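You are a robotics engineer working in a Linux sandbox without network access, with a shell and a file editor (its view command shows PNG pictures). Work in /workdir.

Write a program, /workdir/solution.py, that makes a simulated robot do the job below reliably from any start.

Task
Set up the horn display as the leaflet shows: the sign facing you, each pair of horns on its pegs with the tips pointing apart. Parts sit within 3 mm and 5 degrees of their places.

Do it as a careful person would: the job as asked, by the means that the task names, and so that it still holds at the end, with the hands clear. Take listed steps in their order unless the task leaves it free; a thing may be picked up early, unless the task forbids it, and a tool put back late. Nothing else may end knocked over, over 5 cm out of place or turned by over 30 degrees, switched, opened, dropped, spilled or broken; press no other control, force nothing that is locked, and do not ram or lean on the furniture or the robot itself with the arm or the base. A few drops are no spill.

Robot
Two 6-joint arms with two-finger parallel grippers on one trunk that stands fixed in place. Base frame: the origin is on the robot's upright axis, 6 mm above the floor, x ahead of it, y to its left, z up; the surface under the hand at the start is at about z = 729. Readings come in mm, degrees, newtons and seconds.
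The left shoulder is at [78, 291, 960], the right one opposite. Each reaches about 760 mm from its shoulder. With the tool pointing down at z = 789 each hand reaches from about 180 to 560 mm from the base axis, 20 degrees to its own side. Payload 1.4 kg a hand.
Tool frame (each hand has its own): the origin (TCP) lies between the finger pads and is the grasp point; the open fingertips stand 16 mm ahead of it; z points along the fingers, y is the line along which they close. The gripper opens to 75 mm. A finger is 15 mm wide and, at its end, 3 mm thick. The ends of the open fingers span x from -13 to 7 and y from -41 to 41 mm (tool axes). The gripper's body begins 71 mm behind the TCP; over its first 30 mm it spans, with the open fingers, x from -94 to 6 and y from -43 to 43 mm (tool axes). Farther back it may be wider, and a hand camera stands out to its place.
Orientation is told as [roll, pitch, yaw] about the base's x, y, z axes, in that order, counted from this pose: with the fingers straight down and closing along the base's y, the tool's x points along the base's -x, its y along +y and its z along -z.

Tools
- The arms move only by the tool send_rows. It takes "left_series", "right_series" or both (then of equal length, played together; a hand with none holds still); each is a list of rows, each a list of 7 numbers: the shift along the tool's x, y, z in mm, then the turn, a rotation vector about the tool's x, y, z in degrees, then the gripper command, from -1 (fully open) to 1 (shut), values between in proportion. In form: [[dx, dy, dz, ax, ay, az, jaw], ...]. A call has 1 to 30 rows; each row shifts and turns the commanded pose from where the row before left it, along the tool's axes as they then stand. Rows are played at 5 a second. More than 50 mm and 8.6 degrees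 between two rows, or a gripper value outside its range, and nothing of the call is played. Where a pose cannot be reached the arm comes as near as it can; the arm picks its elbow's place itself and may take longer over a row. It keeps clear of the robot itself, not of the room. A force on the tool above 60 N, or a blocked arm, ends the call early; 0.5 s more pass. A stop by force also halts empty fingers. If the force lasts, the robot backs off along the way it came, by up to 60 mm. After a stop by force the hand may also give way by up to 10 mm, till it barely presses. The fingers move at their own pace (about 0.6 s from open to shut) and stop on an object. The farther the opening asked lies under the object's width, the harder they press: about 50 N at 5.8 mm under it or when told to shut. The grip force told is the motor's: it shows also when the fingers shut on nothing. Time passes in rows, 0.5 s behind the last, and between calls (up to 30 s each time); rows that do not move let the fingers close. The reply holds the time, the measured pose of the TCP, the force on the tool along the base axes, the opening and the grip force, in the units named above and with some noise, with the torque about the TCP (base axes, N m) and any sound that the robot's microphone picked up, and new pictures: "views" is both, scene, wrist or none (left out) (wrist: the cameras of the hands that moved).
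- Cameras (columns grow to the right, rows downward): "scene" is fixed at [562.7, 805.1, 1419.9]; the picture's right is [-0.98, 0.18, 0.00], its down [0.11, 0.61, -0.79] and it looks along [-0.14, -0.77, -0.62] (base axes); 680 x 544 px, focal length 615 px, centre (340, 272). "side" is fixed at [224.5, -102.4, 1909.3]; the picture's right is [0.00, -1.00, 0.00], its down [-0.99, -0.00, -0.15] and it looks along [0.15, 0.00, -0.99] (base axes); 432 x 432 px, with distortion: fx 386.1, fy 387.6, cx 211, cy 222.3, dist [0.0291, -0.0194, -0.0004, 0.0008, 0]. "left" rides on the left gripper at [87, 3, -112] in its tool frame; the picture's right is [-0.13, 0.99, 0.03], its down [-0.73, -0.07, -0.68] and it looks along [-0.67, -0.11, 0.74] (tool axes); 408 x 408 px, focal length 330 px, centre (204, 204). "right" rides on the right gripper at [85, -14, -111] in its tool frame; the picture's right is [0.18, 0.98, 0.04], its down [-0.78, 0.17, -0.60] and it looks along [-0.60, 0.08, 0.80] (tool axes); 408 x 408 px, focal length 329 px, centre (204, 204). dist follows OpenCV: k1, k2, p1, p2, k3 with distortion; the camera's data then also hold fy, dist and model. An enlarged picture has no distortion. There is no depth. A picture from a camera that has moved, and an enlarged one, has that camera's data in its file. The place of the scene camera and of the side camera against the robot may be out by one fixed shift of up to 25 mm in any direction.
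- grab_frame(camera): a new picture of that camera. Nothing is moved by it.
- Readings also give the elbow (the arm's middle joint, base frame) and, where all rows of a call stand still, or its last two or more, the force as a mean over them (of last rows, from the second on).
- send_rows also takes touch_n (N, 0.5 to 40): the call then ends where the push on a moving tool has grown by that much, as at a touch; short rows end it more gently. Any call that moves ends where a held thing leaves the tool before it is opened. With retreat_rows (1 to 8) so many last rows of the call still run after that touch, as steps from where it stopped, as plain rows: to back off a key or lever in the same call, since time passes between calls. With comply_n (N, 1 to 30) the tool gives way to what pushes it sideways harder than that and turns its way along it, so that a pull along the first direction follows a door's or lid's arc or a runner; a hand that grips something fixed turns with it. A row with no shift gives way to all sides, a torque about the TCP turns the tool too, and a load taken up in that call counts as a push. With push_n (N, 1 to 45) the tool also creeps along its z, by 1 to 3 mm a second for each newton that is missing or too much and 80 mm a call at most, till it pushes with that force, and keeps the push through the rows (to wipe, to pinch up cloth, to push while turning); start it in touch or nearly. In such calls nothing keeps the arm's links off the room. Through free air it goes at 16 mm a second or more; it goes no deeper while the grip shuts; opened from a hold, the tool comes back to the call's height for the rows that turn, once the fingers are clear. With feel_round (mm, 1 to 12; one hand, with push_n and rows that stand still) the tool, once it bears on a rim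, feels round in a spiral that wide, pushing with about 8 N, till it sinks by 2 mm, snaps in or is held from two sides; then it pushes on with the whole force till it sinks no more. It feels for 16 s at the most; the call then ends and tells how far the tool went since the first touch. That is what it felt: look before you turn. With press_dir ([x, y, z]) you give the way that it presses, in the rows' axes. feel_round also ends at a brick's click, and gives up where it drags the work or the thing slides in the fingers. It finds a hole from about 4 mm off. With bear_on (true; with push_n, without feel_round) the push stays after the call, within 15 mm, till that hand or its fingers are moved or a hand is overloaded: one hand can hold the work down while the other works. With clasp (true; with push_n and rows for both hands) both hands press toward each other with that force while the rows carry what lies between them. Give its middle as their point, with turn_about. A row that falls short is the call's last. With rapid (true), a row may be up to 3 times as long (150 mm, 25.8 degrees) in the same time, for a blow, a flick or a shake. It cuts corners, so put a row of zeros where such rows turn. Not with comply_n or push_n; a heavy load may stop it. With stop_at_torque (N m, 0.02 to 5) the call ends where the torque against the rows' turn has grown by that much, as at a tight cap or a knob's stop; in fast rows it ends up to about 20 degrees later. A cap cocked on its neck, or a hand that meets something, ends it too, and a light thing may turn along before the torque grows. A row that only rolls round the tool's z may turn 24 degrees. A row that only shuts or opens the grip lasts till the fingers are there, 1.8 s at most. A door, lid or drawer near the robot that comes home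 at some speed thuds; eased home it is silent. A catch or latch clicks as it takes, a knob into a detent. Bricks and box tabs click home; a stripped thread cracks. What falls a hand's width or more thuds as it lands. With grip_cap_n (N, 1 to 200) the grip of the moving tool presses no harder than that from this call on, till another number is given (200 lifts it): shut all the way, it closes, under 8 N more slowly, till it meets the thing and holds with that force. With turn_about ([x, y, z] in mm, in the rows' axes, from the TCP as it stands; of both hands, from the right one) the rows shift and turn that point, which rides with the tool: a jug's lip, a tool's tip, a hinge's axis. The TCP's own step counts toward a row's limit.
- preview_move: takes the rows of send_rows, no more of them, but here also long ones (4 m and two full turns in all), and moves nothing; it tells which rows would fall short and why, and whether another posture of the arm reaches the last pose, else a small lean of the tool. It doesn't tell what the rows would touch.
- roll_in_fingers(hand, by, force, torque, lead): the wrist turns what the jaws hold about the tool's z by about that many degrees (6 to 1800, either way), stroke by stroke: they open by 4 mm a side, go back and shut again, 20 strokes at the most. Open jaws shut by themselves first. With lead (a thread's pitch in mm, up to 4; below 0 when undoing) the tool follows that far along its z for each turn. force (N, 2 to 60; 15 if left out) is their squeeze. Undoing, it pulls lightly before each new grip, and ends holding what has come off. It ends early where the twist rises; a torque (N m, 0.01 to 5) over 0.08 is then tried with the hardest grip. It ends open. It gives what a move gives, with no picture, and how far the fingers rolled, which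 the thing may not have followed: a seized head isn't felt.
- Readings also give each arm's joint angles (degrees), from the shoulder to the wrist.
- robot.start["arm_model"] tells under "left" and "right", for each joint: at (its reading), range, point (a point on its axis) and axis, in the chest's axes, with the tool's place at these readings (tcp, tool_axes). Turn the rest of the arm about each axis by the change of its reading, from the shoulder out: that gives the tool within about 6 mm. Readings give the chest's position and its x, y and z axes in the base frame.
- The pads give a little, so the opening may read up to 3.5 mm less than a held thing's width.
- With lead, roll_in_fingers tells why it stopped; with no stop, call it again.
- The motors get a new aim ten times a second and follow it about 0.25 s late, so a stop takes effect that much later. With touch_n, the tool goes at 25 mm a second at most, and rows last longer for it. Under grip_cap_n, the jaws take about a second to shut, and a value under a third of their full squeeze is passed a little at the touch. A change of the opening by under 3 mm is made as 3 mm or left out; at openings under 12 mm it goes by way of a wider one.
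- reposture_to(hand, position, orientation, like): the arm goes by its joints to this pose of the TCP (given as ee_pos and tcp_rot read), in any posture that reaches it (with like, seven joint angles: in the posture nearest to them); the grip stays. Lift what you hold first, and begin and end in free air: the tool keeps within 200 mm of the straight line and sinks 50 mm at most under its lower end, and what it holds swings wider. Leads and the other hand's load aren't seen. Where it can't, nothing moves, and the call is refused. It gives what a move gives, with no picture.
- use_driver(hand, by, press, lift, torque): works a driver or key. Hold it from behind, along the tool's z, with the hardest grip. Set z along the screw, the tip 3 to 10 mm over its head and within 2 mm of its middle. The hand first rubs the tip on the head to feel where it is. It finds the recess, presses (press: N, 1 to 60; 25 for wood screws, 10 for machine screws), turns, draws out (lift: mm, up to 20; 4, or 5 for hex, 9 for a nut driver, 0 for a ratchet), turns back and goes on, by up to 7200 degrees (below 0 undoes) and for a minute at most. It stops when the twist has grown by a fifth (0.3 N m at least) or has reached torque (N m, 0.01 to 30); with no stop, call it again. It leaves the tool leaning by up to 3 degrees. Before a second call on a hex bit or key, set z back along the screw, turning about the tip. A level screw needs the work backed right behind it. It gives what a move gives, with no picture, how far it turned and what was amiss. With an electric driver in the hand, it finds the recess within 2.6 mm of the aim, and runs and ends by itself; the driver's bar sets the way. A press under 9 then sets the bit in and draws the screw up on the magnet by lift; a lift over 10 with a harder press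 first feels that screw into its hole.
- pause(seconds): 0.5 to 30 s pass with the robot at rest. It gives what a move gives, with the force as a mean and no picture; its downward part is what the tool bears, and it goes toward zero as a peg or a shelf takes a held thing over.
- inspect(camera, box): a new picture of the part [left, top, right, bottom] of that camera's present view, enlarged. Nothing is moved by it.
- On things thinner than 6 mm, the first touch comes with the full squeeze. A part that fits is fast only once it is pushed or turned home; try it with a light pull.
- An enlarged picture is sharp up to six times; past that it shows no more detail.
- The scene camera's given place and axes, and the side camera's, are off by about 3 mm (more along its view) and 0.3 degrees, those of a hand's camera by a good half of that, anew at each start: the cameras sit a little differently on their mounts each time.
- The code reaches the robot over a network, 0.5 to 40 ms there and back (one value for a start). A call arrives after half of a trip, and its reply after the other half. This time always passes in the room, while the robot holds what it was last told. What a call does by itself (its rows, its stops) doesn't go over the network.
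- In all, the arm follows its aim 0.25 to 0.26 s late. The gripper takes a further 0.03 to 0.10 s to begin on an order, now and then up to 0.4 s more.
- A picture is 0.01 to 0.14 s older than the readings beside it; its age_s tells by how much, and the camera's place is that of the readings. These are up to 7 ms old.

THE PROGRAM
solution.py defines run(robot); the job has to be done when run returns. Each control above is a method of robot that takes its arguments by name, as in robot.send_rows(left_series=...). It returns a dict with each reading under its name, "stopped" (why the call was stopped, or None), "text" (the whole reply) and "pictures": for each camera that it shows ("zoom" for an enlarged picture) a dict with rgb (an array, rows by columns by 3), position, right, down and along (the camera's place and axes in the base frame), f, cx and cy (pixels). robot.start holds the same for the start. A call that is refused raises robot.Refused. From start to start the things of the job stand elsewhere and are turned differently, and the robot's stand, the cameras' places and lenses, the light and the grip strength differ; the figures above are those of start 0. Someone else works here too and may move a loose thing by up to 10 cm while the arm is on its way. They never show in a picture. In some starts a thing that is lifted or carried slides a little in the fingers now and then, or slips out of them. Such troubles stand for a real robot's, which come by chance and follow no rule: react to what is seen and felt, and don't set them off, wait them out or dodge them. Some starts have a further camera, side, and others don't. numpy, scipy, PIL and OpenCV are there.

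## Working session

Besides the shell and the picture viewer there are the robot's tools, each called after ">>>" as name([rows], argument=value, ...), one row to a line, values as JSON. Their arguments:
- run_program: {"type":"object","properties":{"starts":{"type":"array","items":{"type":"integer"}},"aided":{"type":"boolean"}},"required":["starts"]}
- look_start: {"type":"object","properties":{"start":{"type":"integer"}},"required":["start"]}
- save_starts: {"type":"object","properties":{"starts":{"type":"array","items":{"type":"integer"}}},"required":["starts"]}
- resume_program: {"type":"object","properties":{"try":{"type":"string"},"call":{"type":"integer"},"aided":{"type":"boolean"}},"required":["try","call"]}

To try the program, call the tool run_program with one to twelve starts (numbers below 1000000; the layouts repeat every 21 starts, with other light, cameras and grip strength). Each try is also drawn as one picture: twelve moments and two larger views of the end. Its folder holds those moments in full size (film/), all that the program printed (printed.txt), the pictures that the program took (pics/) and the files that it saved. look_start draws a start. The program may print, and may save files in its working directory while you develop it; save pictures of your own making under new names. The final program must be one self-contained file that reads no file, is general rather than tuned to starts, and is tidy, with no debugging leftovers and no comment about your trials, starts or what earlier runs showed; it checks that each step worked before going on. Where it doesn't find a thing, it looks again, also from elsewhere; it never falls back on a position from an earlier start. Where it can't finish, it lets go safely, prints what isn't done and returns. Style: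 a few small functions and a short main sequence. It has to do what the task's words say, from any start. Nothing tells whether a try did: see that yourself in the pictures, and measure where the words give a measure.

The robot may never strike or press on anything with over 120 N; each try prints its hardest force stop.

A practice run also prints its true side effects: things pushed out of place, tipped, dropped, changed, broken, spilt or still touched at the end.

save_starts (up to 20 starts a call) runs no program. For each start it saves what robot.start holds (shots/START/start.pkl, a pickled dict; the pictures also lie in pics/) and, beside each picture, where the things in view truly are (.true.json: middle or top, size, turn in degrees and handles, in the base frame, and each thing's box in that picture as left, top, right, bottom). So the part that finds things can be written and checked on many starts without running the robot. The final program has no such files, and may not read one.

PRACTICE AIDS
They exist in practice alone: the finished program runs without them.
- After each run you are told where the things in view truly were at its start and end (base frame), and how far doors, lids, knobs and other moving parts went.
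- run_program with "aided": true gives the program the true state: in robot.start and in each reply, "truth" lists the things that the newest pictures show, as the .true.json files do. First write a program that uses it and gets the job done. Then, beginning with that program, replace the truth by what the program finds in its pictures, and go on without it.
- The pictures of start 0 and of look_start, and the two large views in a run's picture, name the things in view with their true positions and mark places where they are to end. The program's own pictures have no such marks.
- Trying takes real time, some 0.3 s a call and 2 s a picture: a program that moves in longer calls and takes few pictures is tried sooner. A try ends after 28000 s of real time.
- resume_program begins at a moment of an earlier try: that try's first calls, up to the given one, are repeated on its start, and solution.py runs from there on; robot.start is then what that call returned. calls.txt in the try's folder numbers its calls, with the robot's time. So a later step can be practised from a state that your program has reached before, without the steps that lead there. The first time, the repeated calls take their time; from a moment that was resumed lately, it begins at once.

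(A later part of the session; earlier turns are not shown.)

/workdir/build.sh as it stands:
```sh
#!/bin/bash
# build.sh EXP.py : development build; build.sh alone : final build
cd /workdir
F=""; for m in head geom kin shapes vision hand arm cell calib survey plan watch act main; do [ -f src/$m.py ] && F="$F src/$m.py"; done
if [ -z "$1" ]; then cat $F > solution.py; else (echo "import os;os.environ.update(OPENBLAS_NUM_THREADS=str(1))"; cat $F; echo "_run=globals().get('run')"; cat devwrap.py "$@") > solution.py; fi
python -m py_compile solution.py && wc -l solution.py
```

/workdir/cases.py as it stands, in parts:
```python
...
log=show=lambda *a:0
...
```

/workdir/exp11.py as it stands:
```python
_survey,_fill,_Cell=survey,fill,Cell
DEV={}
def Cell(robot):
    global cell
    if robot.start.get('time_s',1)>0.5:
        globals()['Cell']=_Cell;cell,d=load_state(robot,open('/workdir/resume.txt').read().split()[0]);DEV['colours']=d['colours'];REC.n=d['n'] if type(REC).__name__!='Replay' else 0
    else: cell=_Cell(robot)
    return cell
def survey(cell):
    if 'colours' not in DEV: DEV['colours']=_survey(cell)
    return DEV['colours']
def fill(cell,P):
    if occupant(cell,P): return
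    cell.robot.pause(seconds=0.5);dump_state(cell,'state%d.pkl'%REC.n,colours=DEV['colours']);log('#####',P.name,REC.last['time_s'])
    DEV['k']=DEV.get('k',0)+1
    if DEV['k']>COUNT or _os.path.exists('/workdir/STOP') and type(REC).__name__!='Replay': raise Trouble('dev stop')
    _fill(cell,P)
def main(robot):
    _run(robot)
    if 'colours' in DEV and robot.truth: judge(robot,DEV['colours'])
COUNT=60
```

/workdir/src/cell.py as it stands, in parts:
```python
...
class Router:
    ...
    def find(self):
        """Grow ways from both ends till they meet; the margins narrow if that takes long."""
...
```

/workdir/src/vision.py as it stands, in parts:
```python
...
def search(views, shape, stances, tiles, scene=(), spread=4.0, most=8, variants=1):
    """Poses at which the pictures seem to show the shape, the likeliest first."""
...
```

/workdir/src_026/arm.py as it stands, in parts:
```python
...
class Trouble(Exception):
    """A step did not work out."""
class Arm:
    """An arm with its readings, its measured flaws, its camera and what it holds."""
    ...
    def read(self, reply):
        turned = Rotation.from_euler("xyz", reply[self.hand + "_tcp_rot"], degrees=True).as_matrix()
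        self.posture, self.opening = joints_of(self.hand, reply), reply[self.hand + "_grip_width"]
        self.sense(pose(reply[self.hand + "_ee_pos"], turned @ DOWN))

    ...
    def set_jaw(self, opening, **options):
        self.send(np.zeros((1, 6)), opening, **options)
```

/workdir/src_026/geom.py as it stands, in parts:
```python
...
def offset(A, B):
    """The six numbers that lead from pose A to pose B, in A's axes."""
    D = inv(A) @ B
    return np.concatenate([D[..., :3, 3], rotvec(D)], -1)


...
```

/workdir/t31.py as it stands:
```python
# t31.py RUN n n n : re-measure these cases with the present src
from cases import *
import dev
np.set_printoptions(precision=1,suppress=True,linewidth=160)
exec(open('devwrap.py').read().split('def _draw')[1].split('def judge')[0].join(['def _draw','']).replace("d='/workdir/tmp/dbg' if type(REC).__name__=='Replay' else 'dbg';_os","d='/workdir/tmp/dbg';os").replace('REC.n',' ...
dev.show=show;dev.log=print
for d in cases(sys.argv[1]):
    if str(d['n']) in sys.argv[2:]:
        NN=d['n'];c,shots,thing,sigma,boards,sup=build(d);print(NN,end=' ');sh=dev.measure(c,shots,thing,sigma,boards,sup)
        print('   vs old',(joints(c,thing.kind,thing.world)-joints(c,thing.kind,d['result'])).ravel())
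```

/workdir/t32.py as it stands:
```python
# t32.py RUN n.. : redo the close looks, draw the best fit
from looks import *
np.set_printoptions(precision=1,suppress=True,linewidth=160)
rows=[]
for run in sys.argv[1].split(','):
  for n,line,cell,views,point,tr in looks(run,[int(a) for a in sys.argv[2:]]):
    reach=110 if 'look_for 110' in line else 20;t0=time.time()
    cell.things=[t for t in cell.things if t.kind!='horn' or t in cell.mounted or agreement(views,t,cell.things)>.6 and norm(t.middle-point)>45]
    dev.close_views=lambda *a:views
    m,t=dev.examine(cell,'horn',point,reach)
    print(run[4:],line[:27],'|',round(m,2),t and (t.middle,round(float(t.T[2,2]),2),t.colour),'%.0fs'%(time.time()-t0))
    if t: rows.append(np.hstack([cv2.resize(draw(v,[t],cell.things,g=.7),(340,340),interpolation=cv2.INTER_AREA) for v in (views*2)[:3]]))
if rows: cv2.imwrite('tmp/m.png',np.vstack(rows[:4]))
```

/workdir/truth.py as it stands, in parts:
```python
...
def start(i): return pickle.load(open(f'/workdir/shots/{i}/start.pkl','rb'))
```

```bash
cd /workdir && cp exp11.py exp12.py && cat >> exp12.py <<'E'
_follow=Arm.follow
def follow(self,postures,paces):
    rng=DEV.setdefault('rng',np.random.default_rng(int(REC.start['left_ee_pos'][0]*10)))
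    if self.held and self.held.kind=='horn' and len(postures)>14 and DEV.get('drops',0)<4 and rng.random()<.3:
        DEV['drops']=DEV.get('drops',0)+1;k=int(rng.integers(3,len(postures)+1));_follow(self,postures[:k],paces[:k])
        log('INJECTED DROP',offset(cell.base.T,self.held.world)[:3]);self.set_jaw(self.opening+10);self.set_jaw(0)
        raise Trouble('test drop')
    _follow(self,postures,paces)
Arm.follow=follow
E
bash build.sh exp12.py && python -c "import solution"
```

```text
2491 solution.py
```

>>> run_program(starts=[63,64,69,76,79,83,84,86,91,95,98,101], aided=true)

```text
start 63: the program ran to its end; ended at 2972 s after 2489 calls; force stops 0; side effects: none; picture: runs/027_start63/film.png
truly, at the start (base frame, mm): stepped side middle [581.0, 58.0, 823.0], turned 83.0 degrees; peg shelf middle [382.0, 53.0, 759.0], turned -97.0 degrees; stepped side middle [529.0, -338.0, 823.0], turned 83.0 degrees; peg shelf middle [338.0, -283.0, 759.0], turned 83.0 degrees; stall sign middle [418.0, -123.0, 778.0], turned 83.0 degrees; black stall horn middle [613.0, 270.0, 774.0], turned 154.0 degrees; black stall horn middle [479.0, 203.0, 774.0], turned -156.0 degrees; red stall horn middle [625.0, 124.0, 774.0], turned -162.0 degrees; red stall horn middle [467.0, -536.0, 774.0], turned -13.0 degrees; gold stall horn middle [504.0, 362.0, 741.0], turned -163.0 degrees; gold stall horn middle [571.0, 123.0, 774.0], turned -146.0 degrees; green stall horn middle [532.0, -513.0, 774.0], turned 92.0 degrees; green stall horn middle [415.0, -316.0, 774.0], turned -17.0 degrees; white stall horn middle [358.0, -515.0, 774.0], turned 61.0 degrees; white stall horn middle [669.0, -600.0, 741.0], turned -25.0 degrees; blue stall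 horn middle [678.0, 232.0, 774.0], turned 124.0 degrees
truly, at the end (base frame, mm): stepped side middle [590.0, -12.0, 827.0], turned -97.0 degrees; peg shelf middle [530.0, -136.0, 807.0], turned -97.0 degrees; stepped side middle [556.0, -273.0, 827.0], turned -97.0 degrees; peg shelf middle [585.0, -143.0, 851.0], turned 83.0 degrees; stall sign middle [627.0, -149.0, 913.0], turned -97.0 degrees; black stall horn middle [589.0, -112.0, 884.0], turned 172.0 degrees; black stall horn middle [597.0, -52.0, 884.0], turned -8.0 degrees; red stall horn middle [582.0, -175.0, 884.0], turned -9.0 degrees; red stall horn middle [574.0, -234.0, 884.0], turned 173.0 degrees; gold stall horn middle [534.0, -104.0, 839.0], turned 172.0 degrees; gold stall horn middle [542.0, -45.0, 839.0], turned -8.0 degrees; green stall horn middle [518.0, -227.0, 839.0], turned 175.0 degrees; green stall horn middle [526.0, -167.0, 839.0], turned -8.0 degrees; white stall horn middle [486.0, -39.0, 794.0], turned -8.0 degrees; white stall horn middle [479.0, -98.0, 794.0], turned 173.0 degrees; blue stall horn middle [471.0, -162.0, 794.0], turned -6.0 degrees
At the sign: the fingers missed the sign.
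At the sign: the fingers missed the sign.
At the sign: the fingers missed the sign.
At the sign: the fingers missed the sign.
At the sign: the sign did not go into its joints.
At the right red horn: test drop.
At the right red horn: the horn has slid in the fingers.
At the left red horn: test drop.
At the left red horn: the fingers missed the horn.
At the left red horn: the fingers missed the horn.
At the right gold horn: test drop.
At the right gold horn: test drop.
The display is set up.
TRUE 0/0 0/0 2/0 2/0 1/0 1/-1 2/0 1/-1 1/-2 1/-1 1/2 2/-1 2/-1 1/-1 59/-179 1/0 1/1
calls 2489 real 3776 cpu 389 MB 372

start 64: the program ran to its end; ended at 4571 s after 3247 calls; force stops 0; side effects: none; picture: runs/027_start64/film.png
truly, at the start (base frame, mm): stepped side middle [600.0, 113.0, 818.0], turned 88.0 degrees; peg shelf middle [378.0, 122.0, 759.0], turned 99.0 degrees; stepped side middle [560.0, -238.0, 818.0], turned 86.0 degrees; peg shelf middle [380.0, -199.0, 759.0], turned -94.0 degrees; stall sign middle [444.0, -45.0, 777.0], turned 86.0 degrees; black stall horn middle [674.0, 352.0, 763.0], turned -151.0 degrees; black stall horn middle [580.0, 283.0, 773.0], turned -138.0 degrees; red stall horn middle [583.0, -442.0, 773.0], turned -134.0 degrees; red stall horn middle [639.0, 270.0, 773.0], turned 68.0 degrees; gold stall horn middle [472.0, 253.0, 773.0], turned 83.0 degrees; gold stall horn middle [448.0, -476.0, 763.0], turned -5.0 degrees; green stall horn middle [471.0, -327.0, 773.0], turned 74.0 degrees; green stall horn middle [610.0, 366.0, 763.0], turned -103.0 degrees; white stall horn middle [556.0, -382.0, 773.0], turned -72.0 degrees; white stall horn middle [349.0, -403.0, 773.0], turned -119.0 degrees;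 blue stall horn middle [504.0, -453.0, 763.0], turned -53.0 degrees
truly, at the end (base frame, mm): stepped side middle [597.0, 67.0, 823.0], turned -93.0 degrees; peg shelf middle [602.0, -56.0, 845.0], turned 86.0 degrees; stepped side middle [581.0, -177.0, 823.0], turned -94.0 degrees; peg shelf middle [550.0, -53.0, 803.0], turned -94.0 degrees; stall sign middle [640.0, -58.0, 902.0], turned -94.0 degrees; black stall horn middle [603.0, -26.0, 875.0], turned 176.0 degrees; black stall horn middle [607.0, 29.0, 875.0], turned -2.0 degrees; red stall horn middle [597.0, -141.0, 875.0], turned 174.0 degrees; red stall horn middle [600.0, -85.0, 875.0], turned -4.0 degrees; gold stall horn middle [556.0, 32.0, 833.0], turned -1.0 degrees; gold stall horn middle [508.0, -152.0, 792.0], turned 54.0 degrees; green stall horn middle [548.0, -82.0, 833.0], turned -4.0 degrees; green stall horn middle [544.0, -138.0, 833.0], turned 177.0 degrees; white stall horn middle [503.0, 36.0, 792.0], turned -5.0 degrees; white stall horn middle [499.0, -19.0, 792.0], turned 178.0 degrees; blue stall horn middle [496.0, -79.0, 792.0], turned -4.0 degrees
At the left black horn: test drop.
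At the right black horn: test drop.
At the right black horn: test drop.
At the right black horn: the left arm was stopped (stopped in row 1 (left hand): the held thing left the tool; the commanded pose is now the measured one).
At the right gold horn: test drop.
Not found: 1 of the horn parts.
At the right gold horn: something is in the way of the right hand.
Not found: 1 of the horn parts.
At the right gold horn: the horn is not where it should be.
Not found: 2 of the horn parts.
Not found: 2 of the horn parts.
Not done: right gold horn, right blue horn.
TRUE 0/1 0/-0 1/-0 1/-0 1/-0 1/2 2/-2 0/-0 1/-0 2/3 1/1 55/-177 1/-0 0/-1 55/180 1/2 1/-0
calls 3247 real 5456 cpu 754 MB 364

start 69: the program ran to its end; ended at 2290 s after 1910 calls; force stops 0; side effects: none; picture: runs/027_start69/film.png
truly, at the start (base frame, mm): stepped side middle [601.0, 68.0, 833.0], turned 80.0 degrees; peg shelf middle [389.0, 65.0, 771.0], turned 78.0 degrees; stepped side middle [534.0, -316.0, 833.0], turned 80.0 degrees; peg shelf middle [342.0, -243.0, 771.0], turned 80.0 degrees; stall sign middle [434.0, -101.0, 789.0], turned 80.0 degrees; black stall horn middle [551.0, 213.0, 786.0], turned -56.0 degrees; black stall horn middle [516.0, -509.0, 786.0], turned 65.0 degrees; blue stall horn middle [469.0, -370.0, 786.0], turned 157.0 degrees; blue stall horn middle [637.0, 231.0, 786.0], turned -144.0 degrees; red stall horn middle [667.0, 118.0, 786.0], turned -174.0 degrees; red stall horn middle [705.0, 255.0, 786.0], turned 152.0 degrees; green stall horn middle [323.0, -456.0, 786.0], turned 135.0 degrees; green stall horn middle [454.0, 401.0, 753.0], turned -106.0 degrees; white stall horn middle [578.0, -431.0, 786.0], turned -152.0 degrees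; white stall horn middle [393.0, -328.0, 786.0], turned 39.0 degrees; gold stall horn middle [441.0, 273.0, 786.0], turned 14.0 degrees
truly, at the end (base frame, mm): stepped side middle [606.0, 0.0, 838.0], turned -100.0 degrees; peg shelf middle [543.0, -119.0, 817.0], turned 80.0 degrees; stepped side middle [562.0, -253.0, 838.0], turned -100.0 degrees; peg shelf middle [596.0, -128.0, 861.0], turned -100.0 degrees; stall sign middle [638.0, -135.0, 922.0], turned -100.0 degrees; black stall horn middle [612.0, -40.0, 893.0], turned -10.0 degrees; black stall horn middle [602.0, -98.0, 893.0], turned 170.0 degrees; blue stall horn middle [581.0, -217.0, 893.0], turned 168.0 degrees; blue stall horn middle [591.0, -159.0, 893.0], turned -9.0 degrees; red stall horn middle [548.0, -88.0, 849.0], turned 171.0 degrees; red stall horn middle [558.0, -31.0, 849.0], turned -11.0 degrees; green stall horn middle [528.0, -207.0, 849.0], turned 172.0 degrees; green stall horn middle [537.0, -149.0, 849.0], turned -10.0 degrees; white stall horn middle [495.0, -79.0, 805.0], turned 172.0 degrees; white stall horn middle [505.0, -21.0, 805.0], turned -10.0 degrees; gold stall horn middle [484.0, -141.0, 805.0], turned -10.0 degrees
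At the upper shelf: the shelf has slid in the fingers.
At the left black horn: the left arm was stopped (stopped in row 5 (left hand): the held thing left the tool; the commanded pose is now the measured one).
At the right blue horn: test drop.
At the right blue horn: test drop.
At the left blue horn: test drop.
At the right gold horn: the horn did not go into its joints.
The display is set up.
TRUE 0/-0 0/-0 0/-0 1/-0 2/-0 0/-0 0/-2 0/-0 0/1 0/-1 1/2 1/1 1/-0 1/-0 58/180 1/2 1/-0
calls 1910 real 3367 cpu 263 MB 371

start 76: the program ran to its end; ended at 2447 s after 2087 calls; force stops 0; side effects: none; picture: runs/027_start76/film.png
truly, at the start (base frame, mm): stepped side middle [480.0, 92.0, 826.0], turned 87.0 degrees; peg shelf middle [296.0, 73.0, 767.0], turned 87.0 degrees; stepped side middle [463.0, -279.0, 826.0], turned 87.0 degrees; peg shelf middle [294.0, -240.0, 767.0], turned 88.0 degrees; stall sign middle [343.0, -87.0, 784.0], turned 87.0 degrees; black stall horn middle [533.0, 332.0, 771.0], turned -126.0 degrees; black stall horn middle [484.0, 218.0, 781.0], turned -133.0 degrees; blue stall horn middle [376.0, 130.0, 781.0], turned -91.0 degrees; blue stall horn middle [378.0, -369.0, 781.0], turned 48.0 degrees; red stall horn middle [435.0, -449.0, 781.0], turned -174.0 degrees; red stall horn middle [442.0, -323.0, 781.0], turned -178.0 degrees; green stall horn middle [286.0, 391.0, 750.0], turned -72.0 degrees; green stall horn middle [569.0, 183.0, 781.0], turned 103.0 degrees; white stall horn middle [282.0, -493.0, 771.0], turned -78.0 degrees; white stall horn middle [554.0, -577.0, 750.0], turned 107.0 degrees; gold stall horn middle [386.0, 370.0, 750.0], turned -151.0 degrees
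truly, at the end (base frame, mm): stepped side middle [494.0, 28.0, 831.0], turned -92.0 degrees; peg shelf middle [449.0, -93.0, 811.0], turned 87.0 degrees; stepped side middle [483.0, -217.0, 831.0], turned -92.0 degrees; peg shelf middle [501.0, -95.0, 853.0], turned 88.0 degrees; stall sign middle [540.0, -95.0, 911.0], turned -93.0 degrees; black stall horn middle [502.0, -66.0, 883.0], turned 178.0 degrees; black stall horn middle [504.0, -10.0, 883.0], turned -3.0 degrees; blue stall horn middle [497.0, -180.0, 883.0], turned 177.0 degrees; blue stall horn middle [500.0, -124.0, 883.0], turned -3.0 degrees; red stall horn middle [451.0, -63.0, 841.0], turned 179.0 degrees; red stall horn middle [453.0, -7.0, 841.0], turned -2.0 degrees; green stall horn middle [445.0, -178.0, 841.0], turned 179.0 degrees; green stall horn middle [448.0, -123.0, 841.0], turned -6.0 degrees; white stall horn middle [399.0, -60.0, 800.0], turned 177.0 degrees; white stall horn middle [401.0, -4.0, 800.0], turned -3.0 degrees; gold stall horn middle [396.0, -120.0, 800.0], turned -2.0 degrees
At the left blue horn: test drop.
At the left blue horn: something is in the way to the horn.
At the left blue horn: the fingers missed the horn.
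At the left blue horn: something is in the way of the right hand.
At the left blue horn: something is in the way of the right hand.
At the left blue horn: something is in the way of the right hand.
At the left blue horn: test drop.
At the left blue horn: the left arm was stopped (stopped in row 9 (left hand): the held thing left the tool; the commanded pose is now the measured one).
At the left red horn: the right arm was stopped (stopped in row 5 (right hand): the held thing left the tool; the commanded pose is now the measured one).
At the right green horn: the left arm was stopped (stopped in row 6 (left hand): the held thing left the tool; the commanded pose is now the measured one).
At the right green horn: the horn has slid in the fingers.
At the right green horn: the left arm was stopped (stopped in row 11 (left hand): the held thing left the tool; the commanded pose is now the measured one).
At the right green horn: test drop.
At the left white horn: the right arm was stopped (stopped in row 13 (right hand): the held thing left the tool; the commanded pose is now the measured one).
The display is set up.
TRUE 0/1 0/1 1/-0 1/1 2/-0 1/-0 1/-0 1/1 1/-0 1/1 1/2 1/2 1/-3 1/-0 56/-179 1/-0 1/1
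calls 2087 real 3219 cpu 296 MB 364

start 79: the program ran to its end; ended at 2053 s after 1772 calls; force stops 0; side effects: none; picture: runs/027_start79/film.png
truly, at the start (base frame, mm): stepped side middle [452.0, 164.0, 817.0], turned 101.0 degrees; peg shelf middle [262.0, 140.0, 754.0], turned 95.0 degrees; stepped side middle [484.0, -204.0, 817.0], turned 95.0 degrees; peg shelf middle [290.0, -192.0, 754.0], turned 95.0 degrees; stall sign middle [333.0, -21.0, 773.0], turned 95.0 degrees; black stall horn middle [517.0, 427.0, 758.0], turned -158.0 degrees; black stall horn middle [567.0, -380.0, 769.0], turned 136.0 degrees; blue stall horn middle [246.0, 352.0, 769.0], turned 104.0 degrees; blue stall horn middle [375.0, 379.0, 769.0], turned -156.0 degrees; red stall horn middle [580.0, -280.0, 769.0], turned 109.0 degrees; red stall horn middle [409.0, -378.0, 769.0], turned 60.0 degrees; green stall horn middle [477.0, -254.0, 769.0], turned 163.0 degrees; green stall horn middle [300.0, -411.0, 769.0], turned 31.0 degrees; white stall horn middle [388.0, -415.0, 769.0], turned 23.0 degrees; white stall horn middle [451.0, 326.0, 769.0], turned -106.0 degrees; gold stall horn middle [614.0, 340.0, 736.0], turned 41.0 degrees
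truly, at the end (base frame, mm): stepped side middle [474.0, 120.0, 821.0], turned -85.0 degrees; peg shelf middle [443.0, -12.0, 801.0], turned 95.0 degrees; stepped side middle [496.0, -137.0, 821.0], turned -85.0 degrees; peg shelf middle [497.0, -7.0, 845.0], turned 95.0 degrees; stall sign middle [539.0, -4.0, 906.0], turned -85.0 degrees; black stall horn middle [490.0, 82.0, 877.0], turned 5.0 degrees; black stall horn middle [495.0, 24.0, 877.0], turned -174.0 degrees; blue stall horn middle [500.0, -39.0, 877.0], turned 4.0 degrees; blue stall horn middle [504.0, -97.0, 877.0], turned -175.0 degrees; red stall horn middle [441.0, 19.0, 833.0], turned -175.0 degrees; red stall horn middle [437.0, 77.0, 833.0], turned 1.0 degrees; green stall horn middle [451.0, -102.0, 833.0], turned -176.0 degrees; green stall horn middle [446.0, -43.0, 833.0], turned 3.0 degrees; white stall horn middle [381.0, 73.0, 789.0], turned 5.0 degrees; white stall horn middle [386.0, 16.0, 789.0], turned -174.0 degrees; gold stall horn middle [391.0, -47.0, 789.0], turned 3.0 degrees
At the left green horn: test drop.
At the left green horn: test drop.
At the left green horn: test drop.
At the left green horn: test drop.
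At the left gold horn: the horn did not go into its joints.
The display is set up.
TRUE 0/0 0/0 1/0 1/0 1/0 1/0 1/0 1/1 1/-1 2/-4 1/-1 1/0 1/-2 1/0 60/178 2/1 1/-2
calls 1772 real 3141 cpu 276 MB 370

start 83: the program ran to its end; ended at 1618 s after 1435 calls; force stops 0; side effects: none; picture: runs/027_start83/film.png
truly, at the start (base frame, mm): stepped side middle [541.0, 181.0, 812.0], turned 85.0 degrees; peg shelf middle [363.0, 161.0, 753.0], turned 81.0 degrees; stepped side middle [550.0, -168.0, 813.0], turned -89.0 degrees; peg shelf middle [352.0, -150.0, 753.0], turned 89.0 degrees; stall sign middle [418.0, 17.0, 771.0], turned 91.0 degrees; black stall horn middle [503.0, -310.0, 767.0], turned 129.0 degrees; black stall horn middle [663.0, -317.0, 757.0], turned 137.0 degrees; gold stall horn middle [509.0, 359.0, 767.0], turned -42.0 degrees; gold stall horn middle [574.0, -263.0, 767.0], turned -151.0 degrees; red stall horn middle [437.0, -176.0, 767.0], turned -36.0 degrees; red stall horn middle [564.0, 434.0, 757.0], turned 95.0 degrees; green stall horn middle [375.0, 368.0, 767.0], turned -7.0 degrees; green stall horn middle [658.0, 292.0, 757.0], turned -125.0 degrees; white stall horn middle [379.0, -353.0, 767.0], turned -61.0 degrees; white stall horn middle [500.0, -409.0, 757.0], turned -178.0 degrees; blue stall horn middle [587.0, 253.0, 767.0], turned 127.0 degrees
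truly, at the end (base frame, mm): stepped side middle [563.0, 141.0, 817.0], turned -89.0 degrees; peg shelf middle [577.0, 18.0, 839.0], turned 91.0 degrees; stepped side middle [566.0, -105.0, 817.0], turned -89.0 degrees; peg shelf middle [524.0, 17.0, 797.0], turned 91.0 degrees; stall sign middle [616.0, 18.0, 897.0], turned -89.0 degrees; black stall horn middle [576.0, 104.0, 870.0], turned 0.0 degrees; black stall horn middle [577.0, 48.0, 870.0], turned -179.0 degrees; gold stall horn middle [577.0, -13.0, 870.0], turned -1.0 degrees; gold stall horn middle [578.0, -68.0, 870.0], turned 179.0 degrees; red stall horn middle [524.0, 47.0, 828.0], turned -179.0 degrees; red stall horn middle [524.0, 102.0, 828.0], turned 1.0 degrees; green stall horn middle [524.0, -13.0, 828.0], turned 1.0 degrees; green stall horn middle [525.0, -69.0, 828.0], turned 180.0 degrees; white stall horn middle [471.0, 102.0, 786.0], turned 0.0 degrees; white stall horn middle [472.0, 47.0, 786.0], turned 179.0 degrees; blue stall horn middle [474.0, -68.0, 786.0], turned -179.0 degrees
At the right black horn: test drop.
At the left white horn: test drop.
At the left white horn: the horn is not where it should be.
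At the left white horn: the horn is not where it should be.
At the left white horn: the right arm was stopped (stopped in row 2 (right hand): the held thing left the tool; the commanded pose is now the measured one).
The display is set up.
TRUE 0/0 0/0 1/0 1/0 1/0 1/-1 1/-2 1/0 2/-2 2/0 1/-1 0/0 1/0 1/-1 1/0 0/-2 55/-180
calls 1435 real 2335 cpu 209 MB 346

start 84: the program ran to its end; ended at 2268 s after 1890 calls; force stops 0; side effects: none; picture: runs/027_start84/film.png
truly, at the start (base frame, mm): stepped side middle [581.0, 57.0, 823.0], turned 83.0 degrees; peg shelf middle [382.0, 53.0, 759.0], turned -97.0 degrees; stepped side middle [529.0, -338.0, 823.0], turned 83.0 degrees; peg shelf middle [338.0, -283.0, 759.0], turned 83.0 degrees; stall sign middle [418.0, -123.0, 778.0], turned 83.0 degrees; black stall horn middle [613.0, 270.0, 774.0], turned 154.0 degrees; black stall horn middle [479.0, 203.0, 774.0], turned -156.0 degrees; red stall horn middle [625.0, 124.0, 774.0], turned -162.0 degrees; red stall horn middle [467.0, -536.0, 774.0], turned -13.0 degrees; gold stall horn middle [525.0, 379.0, 741.0], turned 65.0 degrees; gold stall horn middle [571.0, 123.0, 774.0], turned -146.0 degrees; green stall horn middle [532.0, -513.0, 774.0], turned 92.0 degrees; green stall horn middle [415.0, -316.0, 774.0], turned -17.0 degrees; white stall horn middle [358.0, -515.0, 774.0], turned 61.0 degrees; white stall horn middle [660.0, -548.0, 745.0], turned -96.0 degrees; blue stall horn middle [678.0, 232.0, 774.0], turned 124.0 degrees
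truly, at the end (base frame, mm): stepped side middle [590.0, -12.0, 827.0], turned -97.0 degrees; peg shelf middle [530.0, -137.0, 807.0], turned -98.0 degrees; stepped side middle [556.0, -273.0, 827.0], turned -97.0 degrees; peg shelf middle [585.0, -144.0, 851.0], turned 82.0 degrees; stall sign middle [628.0, -149.0, 913.0], turned -97.0 degrees; black stall horn middle [589.0, -112.0, 884.0], turned 172.0 degrees; black stall horn middle [597.0, -52.0, 884.0], turned -7.0 degrees; red stall horn middle [581.0, -175.0, 884.0], turned -7.0 degrees; red stall horn middle [574.0, -235.0, 884.0], turned 173.0 degrees; gold stall horn middle [535.0, -105.0, 839.0], turned 172.0 degrees; gold stall horn middle [542.0, -46.0, 839.0], turned -6.0 degrees; green stall horn middle [518.0, -228.0, 839.0], turned 172.0 degrees; green stall horn middle [527.0, -169.0, 839.0], turned -10.0 degrees; white stall horn middle [487.0, -39.0, 794.0], turned -8.0 degrees; white stall horn middle [480.0, -98.0, 794.0], turned 172.0 degrees; blue stall horn middle [471.0, -161.0, 794.0], turned -8.0 degrees
At the right side: the side did not go into its joints.
At the left black horn: test drop.
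At the left red horn: test drop.
At the left red horn: test drop.
At the right green horn: test drop.
The display is set up.
TRUE 0/0 0/0 2/-1 1/-1 1/0 1/0 1/0 1/-1 1/0 1/1 1/-1 1/-1 1/-3 1/-1 60/179 1/-1 1/-1
calls 1890 real 2966 cpu 268 MB 372

start 86: the program ran to its end; ended at 2273 s after 1935 calls; force stops 0; side effects: none; picture: runs/027_start86/film.png
truly, at the start (base frame, mm): stepped side middle [506.0, 3.0, 823.0], turned 84.0 degrees; peg shelf middle [320.0, -6.0, 763.0], turned 84.0 degrees; stepped side middle [457.0, -386.0, 823.0], turned 87.0 degrees; peg shelf middle [288.0, -323.0, 763.0], turned -96.0 degrees; stall sign middle [358.0, -170.0, 781.0], turned 84.0 degrees; black stall horn middle [339.0, -444.0, 777.0], turned -34.0 degrees; black stall horn middle [399.0, -434.0, 777.0], turned -108.0 degrees; red stall horn middle [377.0, -602.0, 767.0], turned 113.0 degrees; red stall horn middle [412.0, 249.0, 767.0], turned -92.0 degrees; blue stall horn middle [329.0, 185.0, 777.0], turned -119.0 degrees; blue stall horn middle [391.0, 6.0, 777.0], turned -117.0 degrees; green stall horn middle [557.0, 127.0, 777.0], turned 3.0 degrees; green stall horn middle [528.0, -519.0, 777.0], turned -106.0 degrees; white stall horn middle [363.0, -511.0, 777.0], turned -140.0 degrees; white stall horn middle [456.0, 116.0, 777.0], turned -164.0 degrees; gold stall horn middle [549.0, 188.0, 777.0], turned -160.0 degrees
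truly, at the end (base frame, mm): stepped side middle [491.0, -307.0, 827.0], turned -96.0 degrees; peg shelf middle [463.0, -180.0, 808.0], turned 84.0 degrees; stepped side middle [517.0, -61.0, 827.0], turned -96.0 degrees; peg shelf middle [516.0, -186.0, 850.0], turned 84.0 degrees; stall sign middle [555.0, -189.0, 908.0], turned -96.0 degrees; black stall horn middle [519.0, -156.0, 880.0], turned 174.0 degrees; black stall horn middle [524.0, -101.0, 880.0], turned -6.0 degrees; red stall horn middle [513.0, -215.0, 880.0], turned -8.0 degrees; red stall horn middle [506.0, -271.0, 880.0], turned 175.0 degrees; blue stall horn middle [472.0, -94.0, 838.0], turned -6.0 degrees; blue stall horn middle [467.0, -150.0, 838.0], turned 174.0 degrees; green stall horn middle [455.0, -265.0, 838.0], turned 175.0 degrees; green stall horn middle [460.0, -209.0, 838.0], turned -4.0 degrees; white stall horn middle [420.0, -90.0, 796.0], turned -7.0 degrees; white stall horn middle [415.0, -145.0, 796.0], turned 176.0 degrees; gold stall horn middle [403.0, -261.0, 796.0], turned 176.0 degrees
At the left red horn: test drop.
At the left blue horn: test drop.
At the left blue horn: test drop.
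At the right green horn: test drop.
At the right blue horn: something is in the way of the left hand.
At the right blue horn: the fingers missed the horn.
The display is set up.
TRUE 0/0 0/0 2/0 1/0 0/0 2/0 1/1 0/0 0/-2 1/0 1/1 0/0 1/2 2/-1 1/2 1/2 57/-178
calls 1935 real 3179 cpu 326 MB 354

start 91: the program ran to its end; ended at 1969 s after 1785 calls; force stops 0; side effects: none; picture: runs/027_start91/film.png
truly, at the start (base frame, mm): stepped side middle [481.0, 327.0, 830.0], turned 101.0 degrees; peg shelf middle [288.0, 263.0, 768.0], turned 104.0 degrees; stepped side middle [554.0, -50.0, 830.0], turned -79.0 degrees; peg shelf middle [355.0, -65.0, 768.0], turned 104.0 degrees; stall sign middle [387.0, 113.0, 787.0], turned 101.0 degrees; black stall horn middle [559.0, 399.0, 783.0], turned -56.0 degrees; black stall horn middle [655.0, -121.0, 783.0], turned -22.0 degrees; gold stall horn middle [368.0, 416.0, 783.0], turned -27.0 degrees; gold stall horn middle [539.0, -106.0, 783.0], turned -109.0 degrees; red stall horn middle [356.0, 482.0, 783.0], turned 172.0 degrees; red stall horn middle [273.0, 440.0, 783.0], turned -21.0 degrees; green stall horn middle [450.0, 504.0, 783.0], turned -145.0 degrees; green stall horn middle [353.0, 286.0, 783.0], turned 105.0 degrees; white stall horn middle [674.0, -274.0, 773.0], turned 167.0 degrees; white stall horn middle [485.0, -296.0, 773.0], turned 110.0 degrees; blue stall horn middle [640.0, -184.0, 783.0], turned 106.0 degrees
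truly, at the end (base frame, mm): stepped side middle [557.0, 16.0, 835.0], turned -79.0 degrees; peg shelf middle [546.0, 144.0, 858.0], turned 101.0 degrees; stepped side middle [509.0, 265.0, 835.0], turned -79.0 degrees; peg shelf middle [492.0, 133.0, 815.0], turned 101.0 degrees; stall sign middle [585.0, 150.0, 917.0], turned -79.0 degrees; black stall horn middle [529.0, 230.0, 889.0], turned 9.0 degrees; black stall horn middle [540.0, 174.0, 889.0], turned -167.0 degrees; gold stall horn middle [551.0, 114.0, 889.0], turned 10.0 degrees; gold stall horn middle [562.0, 56.0, 889.0], turned -170.0 degrees; red stall horn middle [486.0, 164.0, 846.0], turned -169.0 degrees; red stall horn middle [475.0, 220.0, 846.0], turned 12.0 degrees; green stall horn middle [509.0, 46.0, 846.0], turned -169.0 degrees; green stall horn middle [498.0, 103.0, 846.0], turned 10.0 degrees; white stall horn middle [424.0, 210.0, 803.0], turned 11.0 degrees; white stall horn middle [434.0, 154.0, 803.0], turned -169.0 degrees; blue stall horn middle [456.0, 37.0, 803.0], turned -168.0 degrees
At the right gold horn: test drop.
At the right gold horn: test drop.
At the right black horn: test drop.
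At the right black horn: the horn has slid in the fingers.
At the right black horn: test drop.
At the left gold horn: the left arm was stopped (stopped in row 22 (left hand): the held thing left the tool; the commanded pose is now the measured one).
At the left blue horn: the right arm was stopped (stopped in row 5 (right hand): the held thing left the tool; the commanded pose is now the measured one).
At the left blue horn: the left arm was stopped (stopped in row 27 (left hand): the held thing left the tool; the commanded pose is now the measured one).
At the left blue horn: the horn has slipped out of the fingers.
The display is set up.
TRUE 0/0 0/0 1/0 2/0 1/0 1/-2 0/-1 1/2 1/-1 1/1 0/0 1/0 0/-1 1/0 2/1 1/0 56/-179
calls 1785 real 2705 cpu 259 MB 363

start 95: the program ran to its end; ended at 3993 s after 2856 calls; force stops 0; side effects: none; picture: runs/027_start95/film.png
truly, at the start (base frame, mm): stepped side middle [554.0, 44.0, 830.0], turned 80.0 degrees; peg shelf middle [361.0, 50.0, 768.0], turned 81.0 degrees; stepped side middle [485.0, -339.0, 830.0], turned 80.0 degrees; peg shelf middle [287.0, -283.0, 768.0], turned 83.0 degrees; stall sign middle [387.0, -123.0, 786.0], turned 80.0 degrees; black stall horn middle [504.0, -538.0, 783.0], turned -171.0 degrees; black stall horn middle [512.0, 200.0, 783.0], turned -85.0 degrees; red stall horn middle [547.0, -439.0, 783.0], turned 166.0 degrees; red stall horn middle [352.0, -316.0, 783.0], turned 160.0 degrees; blue stall horn middle [592.0, 222.0, 783.0], turned -44.0 degrees; blue stall horn middle [636.0, 105.0, 783.0], turned -18.0 degrees; green stall horn middle [760.0, 181.0, 750.0], turned -174.0 degrees; green stall horn middle [602.0, 278.0, 772.0], turned -52.0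 degrees; white stall horn middle [426.0, -566.0, 772.0], turned 179.0 degrees; white stall horn middle [338.0, -397.0, 783.0], turned 10.0 degrees; gold stall horn middle [424.0, 226.0, 783.0], turned -53.0 degrees
truly, at the end (base frame, mm): stepped side middle [560.0, -24.0, 835.0], turned -100.0 degrees; peg shelf middle [496.0, -143.0, 815.0], turned 80.0 degrees; stepped side middle [514.0, -277.0, 835.0], turned -100.0 degrees; peg shelf middle [549.0, -152.0, 858.0], turned 80.0 degrees; stall sign middle [590.0, -159.0, 919.0], turned -100.0 degrees; black stall horn middle [555.0, -121.0, 890.0], turned 170.0 degrees; black stall horn middle [565.0, -64.0, 890.0], turned -8.0 degrees; red stall horn middle [551.0, -259.0, 781.0], turned -71.0 degrees; red stall horn middle [533.0, -240.0, 890.0], turned 171.0 degrees; blue stall horn middle [502.0, -113.0, 846.0], turned 171.0 degrees; blue stall horn middle [512.0, -55.0, 846.0], turned -12.0 degrees; green stall horn middle [491.0, -174.0, 846.0], turned -11.0 degrees; green stall horn middle [481.0, -232.0, 846.0], turned 172.0 degrees; white stall horn middle [448.0, -103.0, 802.0], turned 170.0 degrees; white stall horn middle [458.0, -45.0, 802.0], turned -10.0 degrees; gold stall horn middle [437.0, -164.0, 802.0], turned -11.0 degrees
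At the right red horn: the right arm was stopped (stopped in row 5 (right hand): the held thing left the tool; the commanded pose is now the measured one).
At the left red horn: test drop.
Not found: 1 of the horn parts.
At the left blue horn: test drop.
At the left blue horn: test drop.
At the left green horn: the left arm was stopped (out of reach).
Not found: 1 of the horn parts.
At the right gold horn: test drop.
Not found: 1 of the horn parts.
Not found: 1 of the horn parts.
Not done: left red horn.
TRUE 0/0 0/0 1/0 1/0 1/0 1/2 1/1 1/0 58/-179 0/-2 2/2 1/1 1/-1 0/0 59/179 0/0 0/-1
calls 2856 real 4626 cpu 621 MB 364

start 98: the program ran to its end; ended at 2108 s after 1813 calls; force stops 0; side effects: none; picture: runs/027_start98/film.png
truly, at the start (base frame, mm): stepped side middle [550.0, 170.0, 823.0], turned 90.0 degrees; peg shelf middle [345.0, 155.0, 759.0], turned 93.0 degrees; stepped side middle [568.0, -199.0, 823.0], turned 92.0 degrees; peg shelf middle [357.0, -168.0, 759.0], turned 98.0 degrees; stall sign middle [422.0, -5.0, 778.0], turned 92.0 degrees; black stall horn middle [722.0, 407.0, 741.0], turned 110.0 degrees; black stall horn middle [346.0, 374.0, 774.0], turned -41.0 degrees; gold stall horn middle [387.0, -385.0, 774.0], turned -87.0 degrees; gold stall horn middle [497.0, -407.0, 774.0], turned 64.0 degrees; red stall horn middle [561.0, 253.0, 774.0], turned 171.0 degrees; red stall horn middle [484.0, 390.0, 774.0], turned 72.0 degrees; green stall horn middle [521.0, -361.0, 774.0], turned -140.0 degrees; green stall horn middle [588.0, -313.0, 774.0], turned 134.0 degrees; white stall horn middle [612.0, 361.0, 774.0], turned -75.0 degrees; white stall horn middle [452.0, -238.0, 774.0], turned 84.0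 degrees; blue stall horn middle [734.0, -387.0, 741.0], turned -125.0 degrees
truly, at the end (base frame, mm): stepped side middle [573.0, 131.0, 828.0], turned -88.0 degrees; peg shelf middle [591.0, 1.0, 852.0], turned 92.0 degrees; stepped side middle [583.0, -131.0, 828.0], turned -88.0 degrees; peg shelf middle [536.0, -2.0, 807.0], turned 92.0 degrees; stall sign middle [633.0, 2.0, 913.0], turned -88.0 degrees; black stall horn middle [590.0, 33.0, 884.0], turned -178.0 degrees; black stall horn middle [587.0, 92.0, 884.0], turned 3.0 degrees; gold stall horn middle [595.0, -90.0, 884.0], turned -180.0 degrees; gold stall horn middle [592.0, -31.0, 884.0], turned 5.0 degrees; red stall horn middle [535.0, 30.0, 839.0], turned -176.0 degrees; red stall horn middle [532.0, 89.0, 839.0], turned 1.0 degrees; green stall horn middle [537.0, -34.0, 839.0], turned 2.0 degrees; green stall horn middle [539.0, -93.0, 839.0], turned -178.0 degrees; white stall horn middle [476.0, 88.0, 794.0], turned 3.0 degrees; white stall horn middle [479.0, 29.0, 794.0], turned -179.0 degrees; blue stall horn middle [481.0, -35.0, 794.0], turned 5.0 degrees
At the right black horn: test drop.
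At the right green horn: test drop.
At the left green horn: test drop.
At the left blue horn: test drop.
At the left blue horn: the horn has slid in the fingers.
The display is set up.
TRUE 0/-0 0/-0 1/-0 1/-0 1/-0 0/1 1/-2 1/-0 0/3 1/-1 0/-0 1/2 1/-0 1/1 60/-177 1/-1 1/3
calls 1813 real 2894 cpu 263 MB 365

start 101: the program ran to its end; ended at 3352 s after 2495 calls; force stops 0; side effects: none; picture: runs/027_start101/film.png
truly, at the start (base frame, mm): stepped side middle [513.0, 75.0, 818.0], turned 80.0 degrees; peg shelf middle [325.0, 79.0, 757.0], turned 80.0 degrees; stepped side middle [455.0, -278.0, 818.0], turned 85.0 degrees; peg shelf middle [270.0, -238.0, 757.0], turned 80.0 degrees; stall sign middle [351.0, -89.0, 775.0], turned 80.0 degrees; black stall horn middle [316.0, -351.0, 772.0], turned 115.0 degrees; black stall horn middle [492.0, -376.0, 772.0], turned 109.0 degrees; gold stall horn middle [224.0, -456.0, 772.0], turned 152.0 degrees; gold stall horn middle [283.0, -476.0, 772.0], turned -5.0 degrees; red stall horn middle [393.0, -379.0, 772.0], turned -143.0 degrees; red stall horn middle [427.0, 279.0, 772.0], turned -81.0 degrees; green stall horn middle [438.0, -459.0, 772.0], turned -21.0 degrees; green stall horn middle [646.0, 199.0, 761.0], turned 91.0 degrees; white stall horn middle [480.0, 210.0, 772.0], turned -133.0 degrees; white stall horn middle [334.0, 259.0, 772.0], turned -157.0 degrees; blue stall horn middle [561.0, 113.0, 772.0], turned 14.0 degrees
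truly, at the end (base frame, mm): stepped side middle [519.0, 9.0, 822.0], turned -100.0 degrees; peg shelf middle [458.0, -107.0, 803.0], turned 80.0 degrees; stepped side middle [477.0, -237.0, 822.0], turned -100.0 degrees; peg shelf middle [510.0, -116.0, 845.0], turned 81.0 degrees; stall sign middle [549.0, -123.0, 904.0], turned -99.0 degrees; black stall horn middle [560.0, -758.0, 740.0], turned -132.0 degrees; black stall horn middle [525.0, -30.0, 876.0], turned -9.0 degrees; gold stall horn middle [506.0, -145.0, 876.0], turned -8.0 degrees; gold stall horn middle [496.0, -202.0, 876.0], turned 169.0 degrees; red stall horn middle [463.0, -77.0, 833.0], turned 168.0 degrees; red stall horn middle [473.0, -21.0, 833.0], turned -8.0 degrees; green stall horn middle [444.0, -193.0, 833.0], turned 170.0 degrees; green stall horn middle [454.0, -137.0, 833.0], turned -9.0 degrees; white stall horn middle [411.0, -68.0, 791.0], turned 170.0 degrees; white stall horn middle [420.0, -12.0, 791.0], turned -8.0 degrees; blue stall horn middle [391.0, -184.0, 791.0], turned 170.0 degrees
At the left black horn: test drop.
Not found: 1 of the horn parts.
At the right blue horn: test drop.
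At the right white horn: test drop.
At the left blue horn: test drop.
Not found: 1 of the horn parts.
Not found: 1 of the horn parts.
Not done: right black horn.
TRUE 0/-0 0/-0 2/-0 1/1 0/1 1/1 1/-1 57/-179 2/2 1/2 1/-0 1/-2 1/1 1/2 1/-0 1/-0 57/180
calls 2495 real 3836 cpu 517 MB 330
```

```bash
cd /workdir && cp -r src src_027 && cat > dr.py <<'E'
import re,glob,sys
for f in sorted(glob.glob(f'runs/{sys.argv[1]}*/log.txt')):
    L=open(f).read().split('\n')
    for i,l in enumerate(L):
        if ' == ' in l: mv=l
        if '] grip ' in l: g=l
        if re.search(sys.argv[2],l):
            nx=next((x for x in L[i:i+12] if 'look_for' in x),'')
            print(re.sub(r'\s+',' ',' '.join([f.split('start')[1][:-8],l.split()[0],' '.join(re.findall(r'row \d+',l)),mv.split('==')[1],'|',' '.join(g.split()[:4]),'|',nx[nx.find('look_for')+12:]])).replace('[ ','[').replace('. ',' ').replace(' ]',']')[:200])
E
python dr.py 027 "TROUBLE.*(left the tool|slipped|has slid)"
```

```text
63 [985] set down 2.75 right horn red [7.3 1.5 55.7] [4.1 -2.8 -8.7] [0 0 0.] | [966] grip 30.2 31.57 | 
64 [949] row 1 set down 13.72 left horn black [19.6 0.9 48.6] [-8.5 -0.6 -5.2] [0.4 -6 0] | [851] grip 29.0 29.77 | 0.69 [-6 -35.7 -31.9 -31.8 -25.6 -113.8] black white
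69 [424] mount 3.54 right shelf [0 12.2 6.4] [-0 3.4 -9.4] [0 -4 0.] | [413] grip 50.4 50.83 | 
69 [708] row 5 mount 2.11 left horn black [3.7 5.5 29.3] [-2.7 -7.9 -5.5] [0 0 0.] | [703] grip 27.8 28.13 | 0.87 [24.4 -5.9 -147.5 -10 4.4 -8.1] black black
76 [1015] row 9 mount 3.17 left horn blue [0.9 10.8 20.7] [-0.2 -9.8 -2.1] [0 0 0.] | [1011] grip 27.0 28.23 | 0.8 [1.1 -80.5 45.9 66.3 4.8 135.9] blue blue
76 [1129] row 5 mount 3.98 right horn red [-0.5 1.8 36.4] [5.9 -2.5 -7.7] [0 0 0.] | [1125] grip 23.0 24.78 | 0.8 [80.3 -66.3 -60.2 -112.7 0.2 -72.9] red red
76 [1204] row 6 set down 4.65 left horn green [4.8 -2.8 29.8] [-4.4 4 -8] [-0 -0 0.] | [1200] grip 27.0 27.79 | 
76 [1214] set down 2.93 left horn green [8.8 -1.5 46.3] [-4.3 3.9 -8.1] [-0 -0 0.] | [1200] grip 27.0 27.79 | 
76 [1256] row 11 mount 3.66 left horn green [-1.8 -3.8 22.8] [3.3 5.4 -7.7] [0 0 0.] | [1252] grip 28.2 29.29 | 0.77 [24.2 -12.8 -137.3 -88.7 19 -91.2] green white
76 [1660] row 13 mount 1.83 right horn white [2.9 4.3 22.5] [-3.3 -6.1 -7.2] [0 0 0.] | [1655] grip 28.5 29.29 | 0.85 [-7.4 -38.1 -237.8 -59.8 59.5 -83.9] white white
83 [1102] row 2 set down 3.91 right horn white [23.8 4.3 70.5] [-2.5 -6.9 -6.8] [0 0 0.] | [1054] grip 27.4 29.05 | 0.8 [5.5 16.5 2 0.4 0.3 -85.2] white white
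91 [803] set down 3.57 right horn black [7.8 2.1 61.4] [6.3 -2.2 -7.4] [0 0 0.] | [787] grip 29.1 29.92 | 0.73 [12.6 -2.5 -13.8 10.1 87.3 -2.6] black black
91 [989] row 22 mount 2.45 left horn gold [-1.3 6.7 14.5] [2 -9.6 -2.1] [0 0 0.] | [984] grip 29.1 30.52 | 0.8 [49.8 -107.9 -212.9 54.1 -100 111.7] gold gold
91 [1555] row 5 mount 2.09 right horn blue [0.5 4.8 30] [1.8 -6.8 -7.1] [0 0 0.] | [1550] grip 28.2 28.18 | 0.81 [-43.9 12.8 -65.1 -78.7 60.7 -38.5] blue blue
91 [1586] row 27 set down 9.32 left horn blue [-4.9 -6.6 16.4] [4.4 6 -6.7] [-9.7 7.1 0] | [1582] grip 29.7 31.0 | 
91 [1594] set down 3.51 left horn blue [7.1 -7.5 56.1] [4.4 6 -6.7] [0 0 0.] | [1582] grip 29.7 31.0 | 0.52 [-12.2 122.6 -31.6 -132.4 -19.1 -98.6] blue white
95 [648] row 5 mount 1.86 right horn red [1.8 -4.6 30.7] [0.1 6.5 -7.6] [0 0 0.] | [644] grip 28.1 28.59 | 0.75 [56.2 -42.2 -176.1 -95.2 40.6 -37.4] red red
98 [1585] mount 7.48 left horn blue [10 10 48.6] [-1.6 -9.1 -3.8] [0 0 0.] | [1578] grip 20.5 20.56 | 
```

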